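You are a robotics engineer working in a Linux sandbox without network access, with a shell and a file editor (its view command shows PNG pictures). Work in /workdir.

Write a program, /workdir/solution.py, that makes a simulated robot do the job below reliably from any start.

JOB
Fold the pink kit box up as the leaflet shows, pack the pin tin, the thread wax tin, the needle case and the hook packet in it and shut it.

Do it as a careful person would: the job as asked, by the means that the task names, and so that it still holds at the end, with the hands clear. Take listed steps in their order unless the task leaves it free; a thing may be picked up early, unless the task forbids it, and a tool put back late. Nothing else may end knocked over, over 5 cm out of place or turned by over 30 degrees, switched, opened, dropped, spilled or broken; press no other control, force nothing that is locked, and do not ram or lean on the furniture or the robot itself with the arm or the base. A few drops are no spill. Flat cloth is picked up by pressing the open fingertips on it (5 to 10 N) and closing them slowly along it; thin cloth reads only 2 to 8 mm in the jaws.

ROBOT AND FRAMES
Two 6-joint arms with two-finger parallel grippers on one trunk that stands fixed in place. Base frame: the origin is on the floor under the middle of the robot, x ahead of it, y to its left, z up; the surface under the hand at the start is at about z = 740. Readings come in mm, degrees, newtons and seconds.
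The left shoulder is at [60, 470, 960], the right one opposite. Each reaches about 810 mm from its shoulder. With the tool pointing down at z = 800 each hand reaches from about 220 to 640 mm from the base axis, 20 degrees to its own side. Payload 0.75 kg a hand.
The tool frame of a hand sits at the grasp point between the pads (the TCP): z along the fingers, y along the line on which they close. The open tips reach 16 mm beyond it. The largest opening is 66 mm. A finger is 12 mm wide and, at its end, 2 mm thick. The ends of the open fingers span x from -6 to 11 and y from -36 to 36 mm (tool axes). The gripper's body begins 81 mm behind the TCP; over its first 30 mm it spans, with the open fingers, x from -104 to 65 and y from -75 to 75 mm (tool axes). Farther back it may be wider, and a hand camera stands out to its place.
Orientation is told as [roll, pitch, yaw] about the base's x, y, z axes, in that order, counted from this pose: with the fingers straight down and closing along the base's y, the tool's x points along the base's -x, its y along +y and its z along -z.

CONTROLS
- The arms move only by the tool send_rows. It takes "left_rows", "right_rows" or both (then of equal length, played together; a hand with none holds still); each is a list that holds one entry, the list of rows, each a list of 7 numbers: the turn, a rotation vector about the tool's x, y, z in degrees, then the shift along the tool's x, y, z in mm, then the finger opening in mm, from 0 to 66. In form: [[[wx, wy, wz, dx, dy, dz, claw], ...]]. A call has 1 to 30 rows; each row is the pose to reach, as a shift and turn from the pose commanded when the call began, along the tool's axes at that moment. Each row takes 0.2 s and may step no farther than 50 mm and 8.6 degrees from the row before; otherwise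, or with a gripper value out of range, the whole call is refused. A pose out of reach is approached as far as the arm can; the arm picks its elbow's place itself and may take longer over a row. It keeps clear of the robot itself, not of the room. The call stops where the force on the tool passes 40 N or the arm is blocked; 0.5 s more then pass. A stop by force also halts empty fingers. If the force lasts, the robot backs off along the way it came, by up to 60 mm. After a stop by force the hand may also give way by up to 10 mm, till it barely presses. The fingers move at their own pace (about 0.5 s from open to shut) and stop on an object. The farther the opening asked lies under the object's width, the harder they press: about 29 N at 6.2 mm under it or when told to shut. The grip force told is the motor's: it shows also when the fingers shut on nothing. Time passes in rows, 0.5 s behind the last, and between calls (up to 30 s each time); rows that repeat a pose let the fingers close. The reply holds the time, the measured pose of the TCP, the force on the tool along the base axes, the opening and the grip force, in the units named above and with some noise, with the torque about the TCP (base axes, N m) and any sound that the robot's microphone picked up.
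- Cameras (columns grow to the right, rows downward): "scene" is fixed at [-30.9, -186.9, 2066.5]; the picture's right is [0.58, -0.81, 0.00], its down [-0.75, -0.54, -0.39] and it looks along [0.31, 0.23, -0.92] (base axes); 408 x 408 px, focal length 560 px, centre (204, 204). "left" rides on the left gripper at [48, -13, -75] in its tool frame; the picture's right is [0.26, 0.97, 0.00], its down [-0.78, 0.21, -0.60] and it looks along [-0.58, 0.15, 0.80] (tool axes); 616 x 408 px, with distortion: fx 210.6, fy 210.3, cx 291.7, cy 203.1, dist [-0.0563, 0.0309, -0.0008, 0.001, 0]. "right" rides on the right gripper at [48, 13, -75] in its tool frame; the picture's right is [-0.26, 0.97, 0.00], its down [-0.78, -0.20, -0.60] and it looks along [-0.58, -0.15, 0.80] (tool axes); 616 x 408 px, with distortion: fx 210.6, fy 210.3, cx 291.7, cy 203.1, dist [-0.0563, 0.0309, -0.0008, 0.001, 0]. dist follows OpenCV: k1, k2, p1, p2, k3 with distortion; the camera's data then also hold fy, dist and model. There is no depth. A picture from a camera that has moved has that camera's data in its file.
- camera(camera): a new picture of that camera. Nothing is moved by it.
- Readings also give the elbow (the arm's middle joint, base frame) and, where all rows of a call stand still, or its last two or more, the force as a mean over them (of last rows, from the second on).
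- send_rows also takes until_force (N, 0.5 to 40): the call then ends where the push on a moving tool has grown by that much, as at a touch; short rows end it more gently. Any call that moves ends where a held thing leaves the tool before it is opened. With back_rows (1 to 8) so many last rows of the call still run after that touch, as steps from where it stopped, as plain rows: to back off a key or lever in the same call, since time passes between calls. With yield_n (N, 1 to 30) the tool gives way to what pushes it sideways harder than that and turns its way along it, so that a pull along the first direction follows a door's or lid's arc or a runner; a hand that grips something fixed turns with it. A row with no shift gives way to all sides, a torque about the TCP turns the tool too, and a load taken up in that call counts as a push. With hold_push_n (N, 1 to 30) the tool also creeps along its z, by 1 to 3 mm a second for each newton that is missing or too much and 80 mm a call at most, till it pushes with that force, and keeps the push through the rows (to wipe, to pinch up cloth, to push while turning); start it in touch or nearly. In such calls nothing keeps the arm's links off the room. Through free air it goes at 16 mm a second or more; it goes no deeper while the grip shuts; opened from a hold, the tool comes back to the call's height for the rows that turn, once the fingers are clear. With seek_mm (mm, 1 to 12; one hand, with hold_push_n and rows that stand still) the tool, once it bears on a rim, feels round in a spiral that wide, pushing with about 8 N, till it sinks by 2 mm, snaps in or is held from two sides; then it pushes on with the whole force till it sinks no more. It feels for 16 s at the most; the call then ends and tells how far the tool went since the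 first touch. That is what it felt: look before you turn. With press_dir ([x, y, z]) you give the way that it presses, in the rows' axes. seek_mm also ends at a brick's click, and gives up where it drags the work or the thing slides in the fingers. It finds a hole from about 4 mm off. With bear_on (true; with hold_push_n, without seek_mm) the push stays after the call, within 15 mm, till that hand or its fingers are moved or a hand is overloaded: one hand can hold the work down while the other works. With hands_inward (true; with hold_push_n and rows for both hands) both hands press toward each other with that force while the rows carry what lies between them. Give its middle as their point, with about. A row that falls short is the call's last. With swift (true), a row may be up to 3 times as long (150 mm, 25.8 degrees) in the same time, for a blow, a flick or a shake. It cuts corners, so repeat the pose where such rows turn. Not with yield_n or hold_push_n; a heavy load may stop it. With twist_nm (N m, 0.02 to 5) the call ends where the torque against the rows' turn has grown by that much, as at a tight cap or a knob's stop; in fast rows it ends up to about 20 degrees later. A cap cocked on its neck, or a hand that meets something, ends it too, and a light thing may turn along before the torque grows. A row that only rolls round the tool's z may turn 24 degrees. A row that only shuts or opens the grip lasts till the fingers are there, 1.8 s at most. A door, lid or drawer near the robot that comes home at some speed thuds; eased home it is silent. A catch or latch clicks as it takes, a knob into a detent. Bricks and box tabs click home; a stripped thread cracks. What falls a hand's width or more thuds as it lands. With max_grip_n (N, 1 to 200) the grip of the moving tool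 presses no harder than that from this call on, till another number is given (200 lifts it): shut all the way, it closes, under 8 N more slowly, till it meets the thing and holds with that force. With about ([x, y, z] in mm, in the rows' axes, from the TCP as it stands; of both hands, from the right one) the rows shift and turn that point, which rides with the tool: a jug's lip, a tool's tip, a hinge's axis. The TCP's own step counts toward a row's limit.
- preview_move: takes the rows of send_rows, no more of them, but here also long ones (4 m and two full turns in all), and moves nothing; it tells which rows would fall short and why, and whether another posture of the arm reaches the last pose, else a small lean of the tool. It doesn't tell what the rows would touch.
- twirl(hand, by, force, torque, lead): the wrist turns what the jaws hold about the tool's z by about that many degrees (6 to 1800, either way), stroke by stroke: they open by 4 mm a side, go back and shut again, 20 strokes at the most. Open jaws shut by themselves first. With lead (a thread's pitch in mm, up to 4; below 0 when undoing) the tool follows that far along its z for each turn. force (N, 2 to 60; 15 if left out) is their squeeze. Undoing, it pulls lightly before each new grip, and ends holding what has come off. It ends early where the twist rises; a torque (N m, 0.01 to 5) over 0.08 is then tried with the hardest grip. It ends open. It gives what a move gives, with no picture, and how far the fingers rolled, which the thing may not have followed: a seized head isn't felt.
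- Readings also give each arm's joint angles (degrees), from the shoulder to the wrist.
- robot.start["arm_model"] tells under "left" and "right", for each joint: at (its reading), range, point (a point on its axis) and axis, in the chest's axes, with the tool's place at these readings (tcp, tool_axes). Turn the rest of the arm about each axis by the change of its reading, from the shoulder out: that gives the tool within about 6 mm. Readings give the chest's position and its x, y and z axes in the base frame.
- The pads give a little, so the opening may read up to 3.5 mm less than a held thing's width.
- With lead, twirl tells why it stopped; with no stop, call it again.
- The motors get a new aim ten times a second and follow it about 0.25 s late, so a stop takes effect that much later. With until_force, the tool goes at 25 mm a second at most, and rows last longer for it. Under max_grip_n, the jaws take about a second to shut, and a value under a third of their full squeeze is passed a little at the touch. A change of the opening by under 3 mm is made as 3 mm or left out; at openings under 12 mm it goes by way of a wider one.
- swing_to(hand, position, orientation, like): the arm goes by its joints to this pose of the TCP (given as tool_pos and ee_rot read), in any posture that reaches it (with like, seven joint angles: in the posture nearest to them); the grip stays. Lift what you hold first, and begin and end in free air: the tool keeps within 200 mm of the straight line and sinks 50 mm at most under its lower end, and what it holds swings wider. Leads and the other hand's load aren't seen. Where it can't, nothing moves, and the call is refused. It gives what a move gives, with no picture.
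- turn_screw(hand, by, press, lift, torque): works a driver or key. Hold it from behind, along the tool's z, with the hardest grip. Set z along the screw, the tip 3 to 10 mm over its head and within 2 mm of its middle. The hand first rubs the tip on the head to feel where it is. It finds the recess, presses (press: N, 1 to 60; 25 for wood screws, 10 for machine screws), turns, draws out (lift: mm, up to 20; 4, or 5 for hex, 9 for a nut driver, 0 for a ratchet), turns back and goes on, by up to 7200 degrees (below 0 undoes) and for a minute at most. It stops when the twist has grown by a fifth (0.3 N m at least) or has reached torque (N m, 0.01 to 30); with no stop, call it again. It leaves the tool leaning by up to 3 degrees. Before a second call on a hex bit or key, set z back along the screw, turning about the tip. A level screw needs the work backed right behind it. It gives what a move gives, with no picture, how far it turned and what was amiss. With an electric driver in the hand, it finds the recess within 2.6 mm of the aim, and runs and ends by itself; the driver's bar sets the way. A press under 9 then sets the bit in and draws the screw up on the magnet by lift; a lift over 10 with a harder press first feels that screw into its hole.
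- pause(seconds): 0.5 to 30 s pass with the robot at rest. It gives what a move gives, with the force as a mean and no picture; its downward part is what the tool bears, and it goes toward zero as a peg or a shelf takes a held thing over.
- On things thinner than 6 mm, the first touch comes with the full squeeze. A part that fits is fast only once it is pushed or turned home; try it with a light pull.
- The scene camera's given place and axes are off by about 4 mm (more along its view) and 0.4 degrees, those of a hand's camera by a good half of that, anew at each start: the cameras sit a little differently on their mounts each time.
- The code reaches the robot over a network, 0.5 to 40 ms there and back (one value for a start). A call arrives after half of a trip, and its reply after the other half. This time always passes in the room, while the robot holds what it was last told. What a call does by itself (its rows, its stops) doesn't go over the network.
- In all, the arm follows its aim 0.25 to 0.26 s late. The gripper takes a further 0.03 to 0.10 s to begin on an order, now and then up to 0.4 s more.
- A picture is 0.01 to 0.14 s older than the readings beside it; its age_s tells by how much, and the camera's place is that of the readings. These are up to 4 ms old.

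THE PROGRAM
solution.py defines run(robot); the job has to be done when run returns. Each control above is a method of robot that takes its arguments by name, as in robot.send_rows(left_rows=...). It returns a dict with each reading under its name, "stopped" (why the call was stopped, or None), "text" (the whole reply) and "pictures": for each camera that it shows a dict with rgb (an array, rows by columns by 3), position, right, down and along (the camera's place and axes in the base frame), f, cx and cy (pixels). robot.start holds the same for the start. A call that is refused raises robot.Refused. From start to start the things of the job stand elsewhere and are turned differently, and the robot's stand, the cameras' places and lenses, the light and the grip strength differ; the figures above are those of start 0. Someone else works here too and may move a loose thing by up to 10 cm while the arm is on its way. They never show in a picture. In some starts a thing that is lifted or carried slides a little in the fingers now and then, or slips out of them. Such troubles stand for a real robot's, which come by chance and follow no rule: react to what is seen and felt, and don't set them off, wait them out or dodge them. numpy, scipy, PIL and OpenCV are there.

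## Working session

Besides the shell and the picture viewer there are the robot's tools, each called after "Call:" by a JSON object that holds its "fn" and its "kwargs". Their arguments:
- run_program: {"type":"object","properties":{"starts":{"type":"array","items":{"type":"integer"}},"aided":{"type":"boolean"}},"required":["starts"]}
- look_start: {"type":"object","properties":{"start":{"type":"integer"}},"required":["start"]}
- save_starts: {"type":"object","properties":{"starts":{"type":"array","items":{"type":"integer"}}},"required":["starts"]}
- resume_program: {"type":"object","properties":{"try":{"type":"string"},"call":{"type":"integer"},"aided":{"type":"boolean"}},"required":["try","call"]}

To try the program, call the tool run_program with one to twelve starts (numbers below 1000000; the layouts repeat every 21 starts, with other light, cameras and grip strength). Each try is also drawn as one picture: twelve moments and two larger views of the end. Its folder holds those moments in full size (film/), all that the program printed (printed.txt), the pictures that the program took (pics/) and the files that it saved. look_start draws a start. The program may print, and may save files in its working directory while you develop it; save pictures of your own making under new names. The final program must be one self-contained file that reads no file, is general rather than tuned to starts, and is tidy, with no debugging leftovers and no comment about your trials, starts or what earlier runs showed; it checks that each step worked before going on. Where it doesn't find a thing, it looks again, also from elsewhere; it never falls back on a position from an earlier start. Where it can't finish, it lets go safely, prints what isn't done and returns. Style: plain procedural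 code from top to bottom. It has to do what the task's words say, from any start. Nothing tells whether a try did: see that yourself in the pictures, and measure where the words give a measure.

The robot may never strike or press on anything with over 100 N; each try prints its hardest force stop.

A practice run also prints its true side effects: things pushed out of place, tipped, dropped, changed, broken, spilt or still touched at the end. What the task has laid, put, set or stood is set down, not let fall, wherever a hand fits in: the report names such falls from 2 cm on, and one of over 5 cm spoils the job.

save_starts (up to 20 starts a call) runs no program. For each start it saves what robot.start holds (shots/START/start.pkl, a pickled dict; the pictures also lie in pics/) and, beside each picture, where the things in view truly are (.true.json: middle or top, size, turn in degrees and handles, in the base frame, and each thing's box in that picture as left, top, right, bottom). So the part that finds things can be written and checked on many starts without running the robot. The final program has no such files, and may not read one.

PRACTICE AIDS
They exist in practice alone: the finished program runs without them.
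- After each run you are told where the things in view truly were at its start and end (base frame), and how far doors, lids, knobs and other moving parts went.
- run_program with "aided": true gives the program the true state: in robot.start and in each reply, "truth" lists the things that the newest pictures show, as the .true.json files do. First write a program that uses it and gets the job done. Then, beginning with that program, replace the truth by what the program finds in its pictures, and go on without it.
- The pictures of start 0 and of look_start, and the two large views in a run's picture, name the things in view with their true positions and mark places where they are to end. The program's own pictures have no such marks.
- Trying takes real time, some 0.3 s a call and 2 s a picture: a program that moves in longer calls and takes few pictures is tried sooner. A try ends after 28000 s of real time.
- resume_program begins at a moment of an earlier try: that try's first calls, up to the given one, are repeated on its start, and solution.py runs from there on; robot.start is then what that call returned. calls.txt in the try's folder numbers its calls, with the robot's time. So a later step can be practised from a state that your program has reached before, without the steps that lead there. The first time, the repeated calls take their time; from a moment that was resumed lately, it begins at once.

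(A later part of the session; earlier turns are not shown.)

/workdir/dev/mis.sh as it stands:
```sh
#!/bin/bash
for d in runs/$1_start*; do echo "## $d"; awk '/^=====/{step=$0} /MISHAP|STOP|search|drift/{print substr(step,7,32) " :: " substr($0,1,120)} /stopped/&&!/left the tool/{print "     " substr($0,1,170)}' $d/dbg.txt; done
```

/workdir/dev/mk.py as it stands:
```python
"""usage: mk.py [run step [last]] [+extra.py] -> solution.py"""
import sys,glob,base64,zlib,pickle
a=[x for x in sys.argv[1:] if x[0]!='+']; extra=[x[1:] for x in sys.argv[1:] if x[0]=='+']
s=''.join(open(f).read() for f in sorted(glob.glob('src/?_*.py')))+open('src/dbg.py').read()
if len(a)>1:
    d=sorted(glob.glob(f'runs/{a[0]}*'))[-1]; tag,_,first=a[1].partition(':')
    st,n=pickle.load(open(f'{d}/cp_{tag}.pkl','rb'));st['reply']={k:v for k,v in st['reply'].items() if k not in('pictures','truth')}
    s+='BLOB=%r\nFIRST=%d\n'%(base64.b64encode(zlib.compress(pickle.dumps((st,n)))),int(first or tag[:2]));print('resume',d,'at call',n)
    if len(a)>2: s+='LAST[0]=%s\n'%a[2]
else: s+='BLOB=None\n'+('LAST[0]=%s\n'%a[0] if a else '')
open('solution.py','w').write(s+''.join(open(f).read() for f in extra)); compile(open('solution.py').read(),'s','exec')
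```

Call:
{"fn": "resume_program", "kwargs": {"try": "060_start1", "call": 200, "aided": true}}

```text
start 1: the program ran to its end; ended at 593 s after 92 calls; force stops 0; side effects: none; picture: runs/063_start1/film.png
truly, at the start (base frame, mm): pink kit box middle [359.0, -128.0, 741.0], turned 3.0 degrees; pin tin middle [521.0, 308.0, 757.0], turned -95.0 degrees; pink kit box inside top [359.0, -126.0, 743.0], turned 3.0 degrees; thread wax tin middle [514.0, 228.0, 757.0], turned -95.0 degrees; needle case middle [443.0, 274.0, 757.0], turned -91.0 degrees; hook packet middle [370.0, 281.0, 757.0], turned -100.0 degrees; pink kit box back wall middle [354.0, -32.0, 741.0], turned to -0.0 degrees (shut 90.0, open 0.0); pink kit box lid middle [349.0, 58.0, 741.0], turned to 0.0 degrees (shut 90.0, open 0.0); pink kit box left back ear middle [234.0, -39.0, 741.0], turned to 0.0 degrees (shut 90.0, open 0.0); pink kit box right back ear middle [474.0, -26.0, 741.0], turned to 0.0 degrees (shut 90.0, open 0.0); pink kit box left lid wing middle [239.0, 55.0, 741.0], turned to 0.0 degrees (shut 90.0, open 0.0); pink kit box left side middle [239.0, -134.0, 741.0], turned to 0.0 degrees (shut 90.0, open 0.0); pink kit box right lid wing middle [459.0, 67.0, 741.0], turned to 0.0 degrees (shut 90.0, open 0.0); pink kit box right side middle [480.0, -121.0, 741.0], turned to 0.0 degrees (shut 90.0, open 0.0); pink kit box lid flap middle [344.0, 144.0, 741.0], turned to 0.0 degrees (shut 90.0, open 0.0); pink kit box front wall middle [364.0, -223.0, 741.0], turned to -0.0 degrees (shut 90.0, open 0.0)
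truly, at the end (base frame, mm): pink kit box middle [357.0, -83.0, 789.0], turned -37.0 degrees; pin tin middle [521.0, 308.0, 757.0], turned -95.0 degrees; pink kit box inside top [359.0, -82.0, 789.0], turned -37.0 degrees; thread wax tin middle [514.0, 228.0, 757.0], turned -95.0 degrees; needle case middle [443.0, 274.0, 757.0], turned -91.0 degrees; hook packet middle [370.0, 281.0, 757.0], turned -100.0 degrees; pink kit box front wall middle [334.0, -113.0, 855.0], turned to 89.6 degrees (shut 90.0, open 0.0); pink kit box inner wall middle [338.0, -108.0, 852.0], turned to 104.4 degrees (shut 90.0, open 0.0); pink kit box wall top middle [346.0, -98.0, 871.0], turned to 74.4 degrees (shut 90.0, open 0.0); notions board middle [448.0, 274.0, 744.0], turned -95.0 degrees; pink kit box left front ear middle [282.0, -70.0, 853.0], turned to 89.6 degrees (shut 90.0, open 0.0); pink kit box right side middle [444.0, -130.0, 807.0], turned to 88.8 degrees (shut 90.0, open 0.0); pink kit box left lid wing middle [374.0, 119.0, 742.0], turned to 0.6 degrees (shut 90.0, open 0.0); pink kit box left side middle [290.0, -12.0, 807.0], turned to 89.3 degrees (shut 90.0, open 0.0); pink kit box lid flap middle [512.0, 119.0, 742.0], turned to 0.3 degrees (shut 90.0, open 0.0); pink kit box left back ear middle [343.0, 14.0, 761.0], turned to 85.5 degrees (shut 90.0, open 0.0)
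truly, parts that move: pink kit box back wall turns from 90 (shut) to 0 (open) degrees: -0 at the start, -0.7 to 90.6 on the way, 41.6 at the end; pink kit box lid turns from 90 (shut) to 0 (open) degrees: 0 at the start, -0.1 to 9.9 on the way, -0.1 at the end; pink kit box left back ear turns from 90 (shut) to 0 (open) degrees: 0 at the start, 0 to 90.2 on the way, 85.5 at the end; pink kit box right back ear turns from 90 (shut) to 0 (open) degrees: 0 at the start, 0 to 90.2 on the way, 84.9 at the end; pink kit box left lid wing turns from 90 (shut) to 0 (open) degrees: 0 at the start, 0 to 0.6 on the way, 0.6 at the end; pink kit box left side turns from 90 (shut) to 0 (open) degrees: 0 at the start, 0 to 91.9 on the way, 89.3 at the end; pink kit box right lid wing turns from 90 (shut) to 0 (open) degrees: 0 at the start, 0 to 0.1 on the way, 0.1 at the end; pink kit box right side turns from 90 (shut) to 0 (open) degrees: 0 at the start, 0 to 92 on the way, 88.8 at the end
STOP dev stop
```

```bash
cd /workdir && grep trace runs/063_start1/dbg.txt | sed -E 's/front=.*(bea-=[0-9]+).*/\1/' | cut -c1-150; awk '/DONE click/{on=1} on' runs/063_start1/dbg.txt | grep -v "^CP\|look" | sed -E 's/ (ssi|fea)[-+]=[0-9]+//g; s/front=/f/g; s/rim=/r/g; s/inner=/i/g; s/\. / /g' | cut -c1-170 | head -40
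```

```text
[229] trace send_rows l tip[-97.4 32.5 25.8] err[-1.4 -1.5 0.1] F5 w2.0 g33.2 (379,-130,6,-21,t3) bea-=82
[230] trace send_rows l tip[-97.2 32.7 25.6] err[-1.3 -1.4 -0.1] F3 w1.8 g33.3 (379,-130,5,-21,t2) bea-=82
[231] trace send_rows l tip[-96.3 33.4 25.2] err[-1.1 -1.6 -0.4] F5 w29.8 g0.1 (378,-129,5,-21,t2) bea-=82
[232] trace send_rows l tip[-93. 45.4 91.6] err[1.4 -5. 8.] F21 w29.8 g0.1 (378,-128,5,-21,t2) bea-=82
[233] trace swing_to l tip[-95.4 50.4 87.8] err[-0.9 -0.3 4.2] F14 w29.8 g0.1 (378,-128,5,-21,t2) bea-=82
[234] trace send_rows l tip[-277.8 422.7 257.2] err[-0.7 0.4 3.4] F10 w64.8 g0.1 (378,-128,5,-20,t2) bea-=82
[235] trace send_rows l tip[-278.3 422.7 257.1] err[-1.3 0.4 3.3] F10 w64.8 g0.1 (382,-129,6,-21,t2) bea-=82
DONE click the inner wall down EST [385.6 -122.5 -21.] f89 r85 i95 bea-=82 bea+=81 TRUE (383,-129,1,-22) f90 r81 i98 bea-=82 bea+=81
===== fold the back wall up 0
search (9.201231302535767, array([343., -95., -37.]))
PLAN 25/25 r (('side', -1), ((-112, 25), array([1., 0.]), -1))
PLAN 1/8 l ('front', ((0, -88), array([0.5, 0.9]), 1))
[280] tilt 50 l tip[2.4 -5.4 109.3] err[2.4 0.4 -3.3] F15 w8.6 g32.3 (367,-76,60,-37,t44) back=34 lid=10
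[281] tilt 62 l tip[0.8 21.1 122.7] err[0.8 0.7 -3.2] F6 w8.5 g33.1 (374,-64,66,-37,t57) back=51 lid=5
[282] tilt 74 l tip[1 48.2 122.9] err[1 -0.6 -0.6] F7 w8.5 g32.7 (381,-54,72,-37,t69) back=65 lid=4
[283] tilt 86 l tip[0.6 78.9 114.1] err[0.5 0.6 -1.] F14 w8.4 g32.4 (390,-41,72,-37,t81) back=81
[284] tilt 99.0 l tip[1.2 110.1 103.2] err[1.2 0.3 5.3] F19 w8.5 g33.0 (400,-29,76,-37,t94) back=91 lid=4
[286] tilt 43.0 l tip[0 -18.3 100.1] err[0.1 1.4 -2.9] F14 w8.2 g33.3 (357,-83,51,-37,t42) back=42
DONE fold the back wall up EST [348.5 -93.7 -37.4] f89 r84 i96 back=41 bea-=82 bea+=81 TRUE (357,-83,49,-37,t42) f90 r74 i104 bea-=86 wwi-=1
STOP dev stop
```

```bash
cd /workdir && python3 dev/mk.py && cp -r src bak/src_064
```

```text
(no output)
```

Call:
{"fn": "run_program", "kwargs": {"starts": [10,11,12,13,14,15], "aided": true}}

```text
start 10: the program ran to its end; ended at 1122 s after 503 calls; force stops 0; side effects: none; picture: runs/064_start10/film.png
truly, at the start (base frame, mm): pink kit box middle [377.0, -125.0, 741.0], turned -6.0 degrees; pin tin middle [533.0, 330.0, 757.0], turned -84.0 degrees; pink kit box inside top [377.0, -123.0, 743.0], turned -6.0 degrees; thread wax tin middle [542.0, 251.0, 757.0], turned -84.0 degrees; needle case middle [463.0, 282.0, 757.0], turned -80.0 degrees; hook packet middle [391.0, 274.0, 757.0], turned -89.0 degrees; pink kit box left back ear middle [266.0, -18.0, 741.0], turned to 0.0 degrees (shut 90.0, open 0.0); pink kit box left lid wing middle [286.0, 75.0, 741.0], turned to 0.0 degrees (shut 90.0, open 0.0); pink kit box back wall middle [386.0, -29.0, 741.0], turned to -0.0 degrees (shut 90.0, open 0.0); pink kit box left side middle [257.0, -113.0, 741.0], turned to 0.0 degrees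 (shut 90.0, open 0.0); pink kit box lid middle [395.0, 61.0, 741.0], turned to 0.0 degrees (shut 90.0, open 0.0); pink kit box lid flap middle [404.0, 146.0, 741.0], turned to 0.0 degrees (shut 90.0, open 0.0); pink kit box left front ear middle [247.0, -210.0, 741.0], turned to -0.0 degrees (shut 90.0, open 0.0); pink kit box right back ear middle [506.0, -42.0, 741.0], turned to 0.0 degrees (shut 90.0, open 0.0); pink kit box front wall middle [367.0, -220.0, 741.0], turned to -0.0 degrees (shut 90.0, open 0.0); pink kit box right lid wing middle [505.0, 53.0, 741.0], turned to 0.0 degrees (shut 90.0, open 0.0)
truly, at the end (base frame, mm): pink kit box middle [368.0, -91.0, 742.0], turned -38.0 degrees; pin tin middle [533.0, 330.0, 757.0], turned -84.0 degrees; pink kit box inside top [369.0, -90.0, 743.0], turned -38.0 degrees; thread wax tin middle [542.0, 251.0, 757.0], turned -84.0 degrees; needle case middle [463.0, 282.0, 757.0], turned -80.0 degrees; hook packet middle [391.0, 274.0, 757.0], turned -89.0 degrees; pink kit box wall top middle [301.0, -177.0, 777.0], turned to 41.2 degrees (shut 90.0, open 0.0); pink kit box inner wall middle [314.0, -161.0, 791.0], turned to 70.7 degrees (shut 90.0, open 0.0); pink kit box front wall middle [313.0, -162.0, 757.0], turned to 41.2 degrees (shut 90.0, open 0.0); notions board middle [468.0, 283.0, 744.0], turned -84.0 degrees; pink kit box left front ear middle [267.0, -105.0, 770.0], turned to 81.8 degrees (shut 90.0, open 0.0); pink kit box left lid wing middle [397.0, 125.0, 748.0], turned to 0.4 degrees (shut 90.0, open 0.0); pink kit box right side middle [447.0, -153.0, 765.0], turned to 80.5 degrees (shut 90.0, open 0.0); pink kit box left side middle [289.0, -30.0, 765.0], turned to 81.1 degrees (shut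 90.0, open 0.0); pink kit box right back ear middle [469.0, -82.0, 770.0], turned to 87.8 degrees (shut 90.0, open 0.0); pink kit box left back ear middle [355.0, 13.0, 769.0], turned to 76.1 degrees (shut 90.0, open 0.0)
truly, parts that move: pink kit box left back ear turns from 90 (shut) to 0 (open) degrees: 0 at the start, -18.4 to 152.5 on the way, 76.1 at the end; pink kit box left lid wing turns from 90 (shut) to 0 (open) degrees: 0 at the start, 0 to 0.4 on the way, 0.4 at the end; pink kit box back wall turns from 90 (shut) to 0 (open) degrees: -0 at the start, -4.1 to 12.7 on the way, -0.1 at the end; pink kit box left side turns from 90 (shut) to 0 (open) degrees: 0 at the start, 0 to 142.8 on the way, 81.1 at the end; pink kit box lid turns from 90 (shut) to 0 (open) degrees: 0 at the start, -0.1 to 8.9 on the way, 4.9 at the end; pink kit box lid flap turns from 90 (shut) to 0 (open) degrees: 0 at the start, 0 to 0.5 on the way, 0.1 at the end; pink kit box left front ear turns from 90 (shut) to 0 (open) degrees: -0 at the start, -18.4 to 142.2 on the way, 81.8 at the end; pink kit box right back ear turns from 90 (shut) to 0 (open) degrees: 0 at the start, -7.3 to 148.4 on the way, 87.8 at the end
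Stopped: the hands have no room. Not done: fold the back wall up; fold the lid's flap in; fold the lid's left wing in; fold the lid's right wing in; set the tray down; press the inner wall home; pack the pin tin; pack the thread wax tin; pack the needle case; pack the hook packet; shut the lid.

start 11: the program ran to its end; ended at 1056 s after 547 calls; force stops 0; side effects: none; picture: runs/064_start11/film.png
truly, at the start (base frame, mm): pink kit box middle [360.0, -65.0, 741.0], turned 30.0 degrees; pin tin middle [544.0, 311.0, 757.0], turned -94.0 degrees; pink kit box inside top [359.0, -63.0, 743.0], turned 30.0 degrees; thread wax tin middle [539.0, 232.0, 757.0], turned -94.0 degrees; needle case middle [467.0, 277.0, 757.0], turned -90.0 degrees; hook packet middle [394.0, 282.0, 757.0], turned -99.0 degrees; pink kit box front wall middle [409.0, -148.0, 741.0], turned to -0.0 degrees (shut 90.0, open 0.0); pink kit box back wall middle [312.0, 18.0, 741.0], turned to -0.0 degrees (shut 90.0, open 0.0); pink kit box left side middle [256.0, -126.0, 741.0], turned to 0.0 degrees (shut 90.0, open 0.0); pink kit box wall top middle [422.0, -171.0, 741.0], turned to -0.0 degrees (shut 90.0, open 0.0); pink kit box right side middle [464.0, -4.0, 741.0], turned to 0.0 degrees (shut 90.0, open 0.0); pink kit box left front ear middle [305.0, -210.0, 741.0], turned to -0.0 degrees (shut 90.0, open 0.0); pink kit box left back ear middle [208.0, -44.0, 741.0], turned to 0.0 degrees (shut 90.0, open 0.0); pink kit box inner wall middle [436.0, -194.0, 741.0], turned to -0.0 degrees (shut 90.0, open 0.0); pink kit box right front ear middle [513.0, -88.0, 741.0], turned to -0.0 degrees (shut 90.0, open 0.0); pink kit box right back ear middle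 [416.0, 78.0, 741.0], turned to 0.0 degrees (shut 90.0, open 0.0)
truly, at the end (base frame, mm): pink kit box inside top [379.0, 33.0, 743.0], turned -120.0 degrees; notions board middle [472.0, 276.0, 744.0], turned -94.0 degrees; pink kit box wall top middle [319.0, 68.0, 791.0], turned to 74.0 degrees (shut 90.0, open 0.0); pink kit box left side middle [426.0, 116.0, 766.0], turned to 91.6 degrees (shut 90.0, open 0.0); pink kit box front wall middle [316.0, 70.0, 766.0], turned to 89.7 degrees (shut 90.0, open 0.0); pink kit box inner wall middle [322.0, 66.0, 768.0], turned to 104.8 degrees (shut 90.0, open 0.0); pink kit box lid flap middle [326.0, 64.0, 767.0], turned to 86.1 degrees (shut 90.0, open 0.0); pink kit box right side middle [329.0, -50.0, 766.0], turned to 89.6 degrees (shut 90.0, open 0.0); pink kit box right lid wing middle [335.0, -47.0, 770.0], turned to 92.5 degrees (shut 90.0, open 0.0); pink kit box lid middle [384.0, 30.0, 788.0], turned to 93.6 degrees (shut 90.0, open 0.0)
truly, parts that move: pink kit box front wall turns from 90 (shut) to 0 (open) degrees: -0 at the start, -0 to 90.7 on the way, 89.7 at the end; pink kit box back wall turns from 90 (shut) to 0 (open) degrees: -0 at the start, -1 to 90.7 on the way, 87.4 at the end; pink kit box left side turns from 90 (shut) to 0 (open) degrees: 0 at the start, 0 to 141.5 on the way, 91.6 at the end; pink kit box wall top turns from 90 (shut) to 0 (open) degrees: -0 at the start, -0 to 82 on the way, 74 at the end; pink kit box right side turns from 90 (shut) to 0 (open) degrees: 0 at the start, 0 to 137.4 on the way, 89.6 at the end; pink kit box left front ear turns from 90 (shut) to 0 (open) degrees: -0 at the start, -14.6 to 142.1 on the way, 89.6 at the end; pink kit box left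 back ear turns from 90 (shut) to 0 (open) degrees: 0 at the start, -14.6 to 150.5 on the way, 87.9 at the end; pink kit box inner wall turns from 90 (shut) to 0 (open) degrees: -0 at the start, -0 to 137.2 on the way, 104.8 at the end
The box is folded, packed and shut.

start 12: the program ran to its end; ended at 756 s after 417 calls; force stops 0; side effects: none; picture: runs/064_start12/film.png
truly, at the start (base frame, mm): pink kit box middle [364.0, -96.0, 741.0], turned 25.0 degrees; pin tin middle [531.0, 312.0, 757.0], turned -103.0 degrees; pink kit box inside top [363.0, -95.0, 743.0], turned 25.0 degrees; thread wax tin middle [514.0, 234.0, 757.0], turned -103.0 degrees; needle case middle [449.0, 289.0, 757.0], turned -99.0 degrees; hook packet middle [378.0, 305.0, 757.0], turned -108.0 degrees; pink kit box back wall middle [323.0, -9.0, 741.0], turned to -0.0 degrees (shut 90.0, open 0.0); pink kit box left side middle [255.0, -147.0, 741.0], turned to 0.0 degrees (shut 90.0, open 0.0); pink kit box left back ear middle [214.0, -61.0, 741.0], turned to 0.0 degrees (shut 90.0, open 0.0); pink kit box front wall middle [404.0, -183.0, 741.0], turned to -0.0 degrees (shut 90.0, open 0.0); pink kit box right side middle [473.0, -45.0, 741.0], turned to 0.0 degrees (shut 90.0, open 0.0); pink kit box right back ear middle [433.0, 41.0, 741.0], turned to 0.0 degrees (shut 90.0, open 0.0); pink kit box lid middle [285.0, 73.0, 741.0], turned to -0.0 degrees (shut 90.0, open 0.0); pink kit box wall top middle [416.0, -208.0, 741.0], turned to -0.0 degrees (shut 90.0, open 0.0); pink kit box left front ear middle [296.0, -235.0, 741.0], turned to -0.0 degrees (shut 90.0, open 0.0); pink kit box inner wall middle [427.0, -232.0, 741.0], turned to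 -0.0 degrees (shut 90.0, open 0.0)
truly, at the end (base frame, mm): pink kit box middle [377.0, -115.0, 742.0], turned -22.0 degrees; pin tin middle [531.0, 312.0, 757.0], turned -103.0 degrees; pink kit box inside top [378.0, -114.0, 743.0], turned -22.0 degrees; thread wax tin middle [514.0, 234.0, 757.0], turned -103.0 degrees; needle case middle [449.0, 289.0, 757.0], turned -99.0 degrees; hook packet middle [378.0, 305.0, 757.0], turned -108.0 degrees; pink kit box wall top middle [340.0, -210.0, 783.0], turned to 20.8 degrees (shut 90.0, open 0.0); pink kit box inner wall middle [347.0, -192.0, 797.0], turned to 78.8 degrees (shut 90.0, open 0.0); pink kit box left front ear middle [285.0, -156.0, 769.0], turned to 82.2 degrees (shut 90.0, open 0.0); pink kit box right front ear middle [417.0, -209.0, 770.0], turned to 82.1 degrees (shut 90.0, open 0.0); notions board middle [454.0, 288.0, 744.0], turned -103.0 degrees; pink kit box left side middle [285.0, -78.0, 765.0], turned to 82.5 degrees (shut 90.0, open 0.0); pink kit box left lid wing middle [345.0, 101.0, 742.0], turned to 0.5 degrees (shut 90.0, open 0.0); pink kit box right side middle [471.0, -153.0, 765.0], turned to 80.6 degrees (shut 90.0, open 0.0); pink kit box lid flap middle [478.0, 138.0, 742.0], turned to 0.9 degrees (shut 90.0, open 0.0); pink kit box right back ear middle [473.0, -76.0, 769.0], turned to 81.8 degrees (shut 90.0, open 0.0)
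truly, parts that move: pink kit box back wall turns from 90 (shut) to 0 (open) degrees: -0 at the start, -1.9 to 2.5 on the way, -0 at the end; pink kit box left side turns from 90 (shut) to 0 (open) degrees: 0 at the start, 0 to 141.5 on the way, 82.5 at the end; pink kit box left back ear turns from 90 (shut) to 0 (open) degrees: 0 at the start, -14.5 to 152.9 on the way, 71 at the end; pink kit box front wall turns from 90 (shut) to 0 (open) degrees: -0 at the start, -0 to 90.7 on the way, 52.3 at the end; pink kit box right side turns from 90 (shut) to 0 (open) degrees: 0 at the start, 0 to 138 on the way, 80.6 at the end; pink kit box right back ear turns from 90 (shut) to 0 (open) degrees: 0 at the start, -7.3 to 142.4 on the way, 81.8 at the end; pink kit box lid turns from 90 (shut) to 0 (open) degrees: -0 at the start, -0.2 to 2.6 on the way, -0 at the end; pink kit box wall top turns from 90 (shut) to 0 (open) degrees: -0 at the start, -0 to 57.1 on the way, 20.8 at the end
Stopped: the wall top did not close over the ears. Not done: click the inner wall down; fold the back wall up; fold the lid's flap in; fold the lid's left wing in; fold the lid's right wing in; set the tray down; press the inner wall home; pack the pin tin; pack the thread wax tin; pack the needle case; pack the hook packet; shut the lid.

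start 13: the program ran to its end; ended at 1048 s after 523 calls; force stops 0; side effects: none; picture: runs/064_start13/film.png
truly, at the start (base frame, mm): pink kit box middle [432.0, -75.0, 741.0], turned 12.0 degrees; pin tin middle [533.0, 375.0, 757.0], turned -85.0 degrees; pink kit box inside top [432.0, -73.0, 743.0], turned 12.0 degrees; thread wax tin middle [540.0, 296.0, 757.0], turned -85.0 degrees; needle case middle [462.0, 328.0, 757.0], turned -81.0 degrees; hook packet middle [389.0, 322.0, 757.0], turned -90.0 degrees; pink kit box left back ear middle [294.0, -7.0, 741.0], turned to 0.0 degrees (shut 90.0, open 0.0); pink kit box back wall middle [412.0, 19.0, 741.0], turned to -0.0 degrees (shut 90.0, open 0.0); pink kit box left side middle [314.0, -100.0, 741.0], turned to 0.0 degrees (shut 90.0, open 0.0); pink kit box left lid wing middle [285.0, 87.0, 741.0], turned to 0.0 degrees (shut 90.0, open 0.0); pink kit box lid middle [393.0, 108.0, 741.0], turned to 0.0 degrees (shut 90.0, open 0.0); notions board middle [467.0, 329.0, 744.0], turned -85.0 degrees; pink kit box right back ear middle [530.0, 44.0, 741.0], turned to 0.0 degrees (shut 90.0, open 0.0); pink kit box lid flap middle [375.0, 192.0, 741.0], turned to 0.0 degrees (shut 90.0, open 0.0); pink kit box left front ear middle [335.0, -195.0, 741.0], turned to -0.0 degrees (shut 90.0, open 0.0); pink kit box front wall middle [452.0, -168.0, 741.0], turned to -0.0 degrees (shut 90.0, open 0.0)
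truly, at the end (base frame, mm): pink kit box inside top [363.0, 30.0, 743.0], turned -122.0 degrees; notions board middle [467.0, 329.0, 744.0], turned -85.0 degrees; pink kit box wall top middle [304.0, 67.0, 791.0], turned to 70.3 degrees (shut 90.0, open 0.0); pink kit box left side middle [413.0, 113.0, 766.0], turned to 89.7 degrees (shut 90.0, open 0.0); pink kit box front wall middle [301.0, 68.0, 766.0], turned to 89.8 degrees (shut 90.0, open 0.0); pink kit box inner wall middle [307.0, 65.0, 768.0], turned to 108.4 degrees (shut 90.0, open 0.0); pink kit box lid flap middle [311.0, 62.0, 765.0], turned to 85.2 degrees (shut 90.0, open 0.0); pink kit box right side middle [311.0, -51.0, 766.0], turned to 89.7 degrees (shut 90.0, open 0.0); pink kit box right lid wing middle [318.0, -49.0, 769.0], turned to 93.7 degrees (shut 90.0, open 0.0); pink kit box lid middle [368.0, 27.0, 787.0], turned to 94.5 degrees (shut 90.0, open 0.0)
truly, parts that move: pink kit box left back ear turns from 90 (shut) to 0 (open) degrees: 0 at the start, -16.3 to 153 on the way, 89.4 at the end; pink kit box back wall turns from 90 (shut) to 0 (open) degrees: -0 at the start, -0.7 to 90.8 on the way, 87.5 at the end; pink kit box left side turns from 90 (shut) to 0 (open) degrees: 0 at the start, 0 to 142 on the way, 89.7 at the end; pink kit box left lid wing turns from 90 (shut) to 0 (open) degrees: 0 at the start, 0 to 163.8 on the way, 95.1 at the end; pink kit box lid turns from 90 (shut) to 0 (open) degrees: 0 at the start, -0.4 to 94.5 on the way, 94.5 at the end; pink kit box right back ear turns from 90 (shut) to 0 (open) degrees: 0 at the start, -6.5 to 144.2 on the way, 89.4 at the end; pink kit box lid flap turns from 90 (shut) to 0 (open) degrees: 0 at the start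, 0 to 121.7 on the way, 85.2 at the end; pink kit box left front ear turns from 90 (shut) to 0 (open) degrees: -0 at the start, -16.3 to 142 on the way, 89.6 at the end
The box is folded, packed and shut.

start 14: the program ran to its end; ended at 1386 s after 719 calls; force stops 0; side effects: none; picture: runs/064_start14/film.png
truly, at the start (base frame, mm): pink kit box middle [401.0, -65.0, 741.0], turned -165.0 degrees; pin tin middle [528.0, 294.0, 757.0], turned -94.0 degrees; pink kit box inside top [401.0, -67.0, 743.0], turned -165.0 degrees; thread wax tin middle [523.0, 214.0, 757.0], turned -94.0 degrees; needle case middle [451.0, 259.0, 757.0], turned -90.0 degrees; hook packet middle [378.0, 263.0, 757.0], turned -99.0 degrees; pink kit box right front ear middle [259.0, -3.0, 741.0], turned to -0.0 degrees (shut 90.0, open 0.0); pink kit box right side middle [284.0, -97.0, 741.0], turned to 0.0 degrees (shut 90.0, open 0.0); pink kit box front wall middle [376.0, 27.0, 741.0], turned to -0.0 degrees (shut 90.0, open 0.0); pink kit box wall top middle [368.0, 53.0, 741.0], turned to -0.0 degrees (shut 90.0, open 0.0); pink kit box inner wall middle [361.0, 79.0, 741.0], turned to -0.0 degrees (shut 90.0, open 0.0); pink kit box right back ear middle [309.0, -189.0, 741.0], turned to 0.0 degrees (shut 90.0, open 0.0); pink kit box back wall middle [425.0, -158.0, 741.0], turned to -0.0 degrees (shut 90.0, open 0.0); pink kit box left front ear middle [491.0, 60.0, 741.0], turned to -0.0 degrees (shut 90.0, open 0.0); pink kit box left side middle [517.0, -34.0, 741.0], turned to 0.0 degrees (shut 90.0, open 0.0); pink kit box right lid wing middle [344.0, -277.0, 741.0], turned to 0.0 degrees (shut 90.0, open 0.0)
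truly, at the end (base frame, mm): pink kit box middle [379.0, 28.0, 741.0], turned -119.0 degrees; pin tin middle [361.0, 73.0, 752.0], turned -131.0 degrees; pink kit box inside top [381.0, 27.0, 743.0], turned -119.0 degrees; thread wax tin middle [327.0, 25.0, 752.0], turned -129.0 degrees; needle case middle [441.0, 261.0, 757.0], turned -84.0 degrees; hook packet middle [378.0, 263.0, 757.0], turned -99.0 degrees; notions board middle [456.0, 259.0, 744.0], turned -94.0 degrees; pink kit box left front ear middle [351.0, 124.0, 769.0], turned to 85.1 degrees (shut 90.0, open 0.0); pink kit box right lid wing middle [467.0, -124.0, 831.0], turned to 95.8 degrees (shut 90.0, open 0.0); pink kit box wall top middle [284.0, 80.0, 776.0], turned to 43.8 degrees (shut 90.0, open 0.0); pink kit box inner wall middle [303.0, 70.0, 788.0], turned to 73.6 degrees (shut 90.0, open 0.0); pink kit box left side middle [427.0, 115.0, 765.0], turned to 82.4 degrees (shut 90.0, open 0.0); pink kit box front wall middle [300.0, 71.0, 757.0], turned to 40.6 degrees (shut 90.0, open 0.0); pink kit box right side middle [331.0, -59.0, 766.0], turned to 83.4 degrees (shut 90.0, open 0.0); pink kit box right back ear middle [405.0, -69.0, 768.0], turned to 87.7 degrees (shut 90.0, open 0.0); pink kit box lid flap middle [557.0, -70.0, 876.0], turned to 71.9 degrees (shut 90.0, open 0.0)
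truly, parts that move: pink kit box right front ear turns from 90 (shut) to 0 (open) degrees: -0 at the start, -10.5 to 142 on the way, 83 at the end; pink kit box right side turns from 90 (shut) to 0 (open) degrees: 0 at the start, 0 to 139.6 on the way, 83.4 at the end; pink kit box front wall turns from 90 (shut) to 0 (open) degrees: -0 at the start, -3 to 91 on the way, 40.6 at the end; pink kit box wall top turns from 90 (shut) to 0 (open) degrees: -0 at the start, -0 to 81.5 on the way, 43.8 at the end; pink kit box inner wall turns from 90 (shut) to 0 (open) degrees: -0 at the start, -0 to 136 on the way, 73.6 at the end; pink kit box right back ear turns from 90 (shut) to 0 (open) degrees: 0 at the start, -10.5 to 152.8 on the way, 87.7 at the end; pink kit box back wall turns from 90 (shut) to 0 (open) degrees: -0 at the start, -0.6 to 90.9 on the way, 40.1 at the end; pink kit box left front ear turns from 90 (shut) to 0 (open) degrees: -0 at the start, -2.8 to 141.5 on the way, 85.1 at the end
Stopped: the box does not look as expected. Not done: pack the needle case; pack the hook packet; shut the lid.

start 15: the program ran to its end; ended at 1101 s after 567 calls; force stops 0; side effects: none; picture: runs/064_start15/film.png
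truly, at the start (base frame, mm): pink kit box middle [354.0, -61.0, 741.0], turned 23.0 degrees; pin tin middle [535.0, 327.0, 757.0], turned -89.0 degrees; pink kit box inside top [354.0, -59.0, 743.0], turned 23.0 degrees; thread wax tin middle [536.0, 247.0, 757.0], turned -89.0 degrees; needle case middle [461.0, 286.0, 757.0], turned -85.0 degrees; hook packet middle [388.0, 285.0, 757.0], turned -94.0 degrees; pink kit box back wall middle [317.0, 27.0, 741.0], turned to -0.0 degrees (shut 90.0, open 0.0); pink kit box right side middle [465.0, -13.0, 741.0], turned to 0.0 degrees (shut 90.0, open 0.0); pink kit box right back ear middle [428.0, 74.0, 741.0], turned to 0.0 degrees (shut 90.0, open 0.0); pink kit box front wall middle [392.0, -149.0, 741.0], turned to -0.0 degrees (shut 90.0, open 0.0); pink kit box left side middle [243.0, -108.0, 741.0], turned to 0.0 degrees (shut 90.0, open 0.0); pink kit box left back ear middle [206.0, -20.0, 741.0], turned to 0.0 degrees (shut 90.0, open 0.0); pink kit box wall top middle [402.0, -174.0, 741.0], turned to -0.0 degrees (shut 90.0, open 0.0); pink kit box lid middle [281.0, 111.0, 741.0], turned to -0.0 degrees (shut 90.0, open 0.0); pink kit box right front ear middle [503.0, -103.0, 741.0], turned to -0.0 degrees (shut 90.0, open 0.0); pink kit box inner wall middle [413.0, -199.0, 741.0], turned to -0.0 degrees (shut 90.0, open 0.0)
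truly, at the end (base frame, mm): pink kit box middle [370.0, 35.0, 741.0], turned -121.0 degrees; pin tin middle [510.0, 314.0, 757.0], turned -85.0 degrees; pink kit box inside top [372.0, 34.0, 743.0], turned -121.0 degrees; thread wax tin middle [540.0, 249.0, 757.0], turned -89.0 degrees; needle case middle [464.0, 288.0, 757.0], turned -85.0 degrees; hook packet middle [391.0, 288.0, 757.0], turned -94.0 degrees; notions board middle [470.0, 289.0, 744.0], turned -89.0 degrees; pink kit box left front ear middle [344.0, 131.0, 768.0], turned to 84.3 degrees (shut 90.0, open 0.0); pink kit box wall top middle [284.0, 86.0, 783.0], turned to 42.9 degrees (shut 90.0, open 0.0); pink kit box right lid wing middle [455.0, -121.0, 830.0], turned to 92.6 degrees (shut 90.0, open 0.0); pink kit box inner wall middle [304.0, 74.0, 791.0], turned to 73.0 degrees (shut 90.0, open 0.0); pink kit box left side middle [420.0, 120.0, 766.0], turned to 85.8 degrees (shut 90.0, open 0.0); pink kit box front wall middle [296.0, 79.0, 761.0], turned to 52.8 degrees (shut 90.0, open 0.0); pink kit box right side middle [321.0, -50.0, 766.0], turned to 85.8 degrees (shut 90.0, open 0.0); pink kit box right back ear middle [394.0, -62.0, 767.0], turned to 86.6 degrees (shut 90.0, open 0.0); pink kit box right front ear middle [274.0, 12.0, 768.0], turned to 84.3 degrees (shut 90.0, open 0.0)
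truly, parts that move: pink kit box back wall turns from 90 (shut) to 0 (open) degrees: -0 at the start, -1.9 to 90.8 on the way, 39.4 at the end; pink kit box right side turns from 90 (shut) to 0 (open) degrees: 0 at the start, 0 to 138.4 on the way, 85.8 at the end; pink kit box right back ear turns from 90 (shut) to 0 (open) degrees: 0 at the start, -8 to 150.9 on the way, 86.6 at the end; pink kit box front wall turns from 90 (shut) to 0 (open) degrees: -0 at the start, -0.1 to 90.7 on the way, 52.8 at the end; pink kit box left side turns from 90 (shut) to 0 (open) degrees: 0 at the start, 0 to 141.3 on the way, 85.8 at the end; pink kit box left back ear turns from 90 (shut) to 0 (open) degrees: 0 at the start, -14.1 to 152.2 on the way, 87.6 at the end; pink kit box wall top turns from 90 (shut) to 0 (open) degrees: -0 at the start, -0 to 81.3 on the way, 42.9 at the end; pink kit box lid turns from 90 (shut) to 0 (open) degrees: -0 at the start, -0.6 to 1.8 on the way, -0.6 at the end
Stopped: the pin tin is not in the fingers. Not done: pack the pin tin; pack the thread wax tin; pack the needle case; pack the hook packet; shut the lid.
```

```bash
cd /workdir; dev/mis.sh 064 | grep -v drift
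```

```text
## runs/064_start10
fold the back wall up 0 :: MISHAP the back wall jams on an ear
fold the left back ear in 0 :: search (6.424828773403766, array([365., -200., 10.]))
fold the left back ear in 0 :: search (6.424828773403766, array([365., -200., 10.]))
fold the left back ear in 0 :: search (6.424828773403766, array([365., -200., 10.]))
fold the left back ear in 0 :: search (7.675109603600616, array([365., -200., -11.]))
fold the left back ear in 0 :: MISHAP the box does not look as expected
fold the left back ear in 1 :: MISHAP the box does not look as expected
fold the left back ear in 2 :: search (4.437943291350171, array([365., -200., -4.]))
fold the left back ear in 2 :: search (4.437943291350177, array([365., -164., -4.]))
fold the left back ear in 2 :: search (12.653996511330767, array([365., -164., -11.]))
fold the left back ear in 2 :: MISHAP the box does not look as expected
fold the left back ear in 3 :: search (4.642969773628378, array([365., -200., 3.]))
fold the left back ear in 3 :: search (5.743618389837151, array([365., -200., -11.]))
fold the left back ear in 3 :: search (5.7646337133567265, array([350., -200., -11.]))
fold the left back ear in 3 :: search (16.164851152790483, array([350., -200., -32.]))
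fold the right back ear in 0 :: search (4.657890489665823, array([365., -200., -4.]))
fold the right back ear in 0 :: search (5.678624728958418, array([365., -200., -18.]))
fold the right back ear in 0 :: search (5.7618275202998035, array([365., -200., -11.]))
fold the right back ear in 0 :: search (5.794728975475124, array([365., -254., -11.]))
fold the right back ear in 0 :: search (8.404888340745408, array([373., -92., -37.]))
fold the right back ear in 0 :: MISHAP the box does not look as expected
fold the back wall up 2 :: search (-10, array([358., -92., -37.]))
fold the back wall up 2 :: search (-10, array([358., -92., -37.]))
fold the back wall up 2 :: search (-10, array([358., -92., -37.]))
fold the back wall up 2 :: search (-10, array([358., -92., -37.]))
fold the back wall up 2 :: MISHAP the hands have no room
fold the back wall up 3 :: search (-10, array([358., -92., -37.]))
fold the back wall up 3 :: search (-10, array([358., -92., -37.]))
fold the back wall up 3 :: search (-10, array([358., -92., -37.]))
fold the back wall up 3 :: search (-10, array([358., -92., -37.]))
fold the back wall up 3 :: MISHAP the hands have no room
fold the back wall up 4 :: search (-10, array([358., -92., -37.]))
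fold the back wall up 4 :: search (-10, array([358., -92., -37.]))
fold the back wall up 4 :: search (-10, array([358., -92., -37.]))
fold the back wall up 4 :: search (-10, array([358., -92., -37.]))
fold the back wall up 4 :: MISHAP the hands have no room
## runs/064_start11
## runs/064_start12
click the inner wall down 0 :: MISHAP the wall top did not close over the ears
click the inner wall down 1 :: MISHAP the wall top did not close over the ears
click the inner wall down 2 :: MISHAP the wall top did not close over the ears
click the inner wall down 3 :: MISHAP stopped in row 2 (right hand): the held thing left the tool; the commanded pose is now the measured one
click the inner wall down 4 :: MISHAP the wall top did not close over the ears
## runs/064_start13
## runs/064_start14
click the inner wall down 0 :: MISHAP the left hand finds no free way
pack the pin tin 0 :: MISHAP the fingers missed the card
pack the pin tin 1 :: MISHAP the box does not look as expected
pack the pin tin 2 :: MISHAP the box does not look as expected
pack the pin tin 3 :: MISHAP the pin tin is not in the fingers
pack the thread wax tin 0 :: MISHAP stopped in row 7 (left hand): the held thing left the tool; the commanded pose is now the measured one
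pack the needle case 0 :: MISHAP the box does not look as expected
pack the needle case 1 :: MISHAP the box does not look as expected
pack the needle case 2 :: MISHAP the box does not look as expected
pack the needle case 3 :: MISHAP the box does not look as expected
pack the needle case 4 :: MISHAP the box does not look as expected
## runs/064_start15
pack the pin tin 0 :: MISHAP the box does not look as expected
pack the pin tin 1 :: MISHAP the box does not look as expected
pack the pin tin 2 :: MISHAP the box does not look as expected
pack the pin tin 3 :: MISHAP the box does not look as expected
pack the pin tin 4 :: MISHAP the pin tin is not in the fingers
```

```bash
cd /workdir; ls; wc -l src/*.py; ls runs | tail -20
```

```text
bak
dev
pics
runs
shots
solution.py
src
start0
view
   258 src/a_head.py
   434 src/b_vision.py
   273 src/c_motion.py
   409 src/d_strokes.py
   113 src/dbg.py
   423 src/e_steps.py
   117 src/f_pack.py
    88 src/g_close.py
   214 src/h_run.py
  2329 total
058_start6
058_start7
058_start8
059_start1
060_start0
060_start1
060_start2
060_start3
060_start5
060_start6
060_start7
061_start3
062_start1
063_start1
064_start10
064_start11
064_start12
064_start13
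064_start14
064_start15
```

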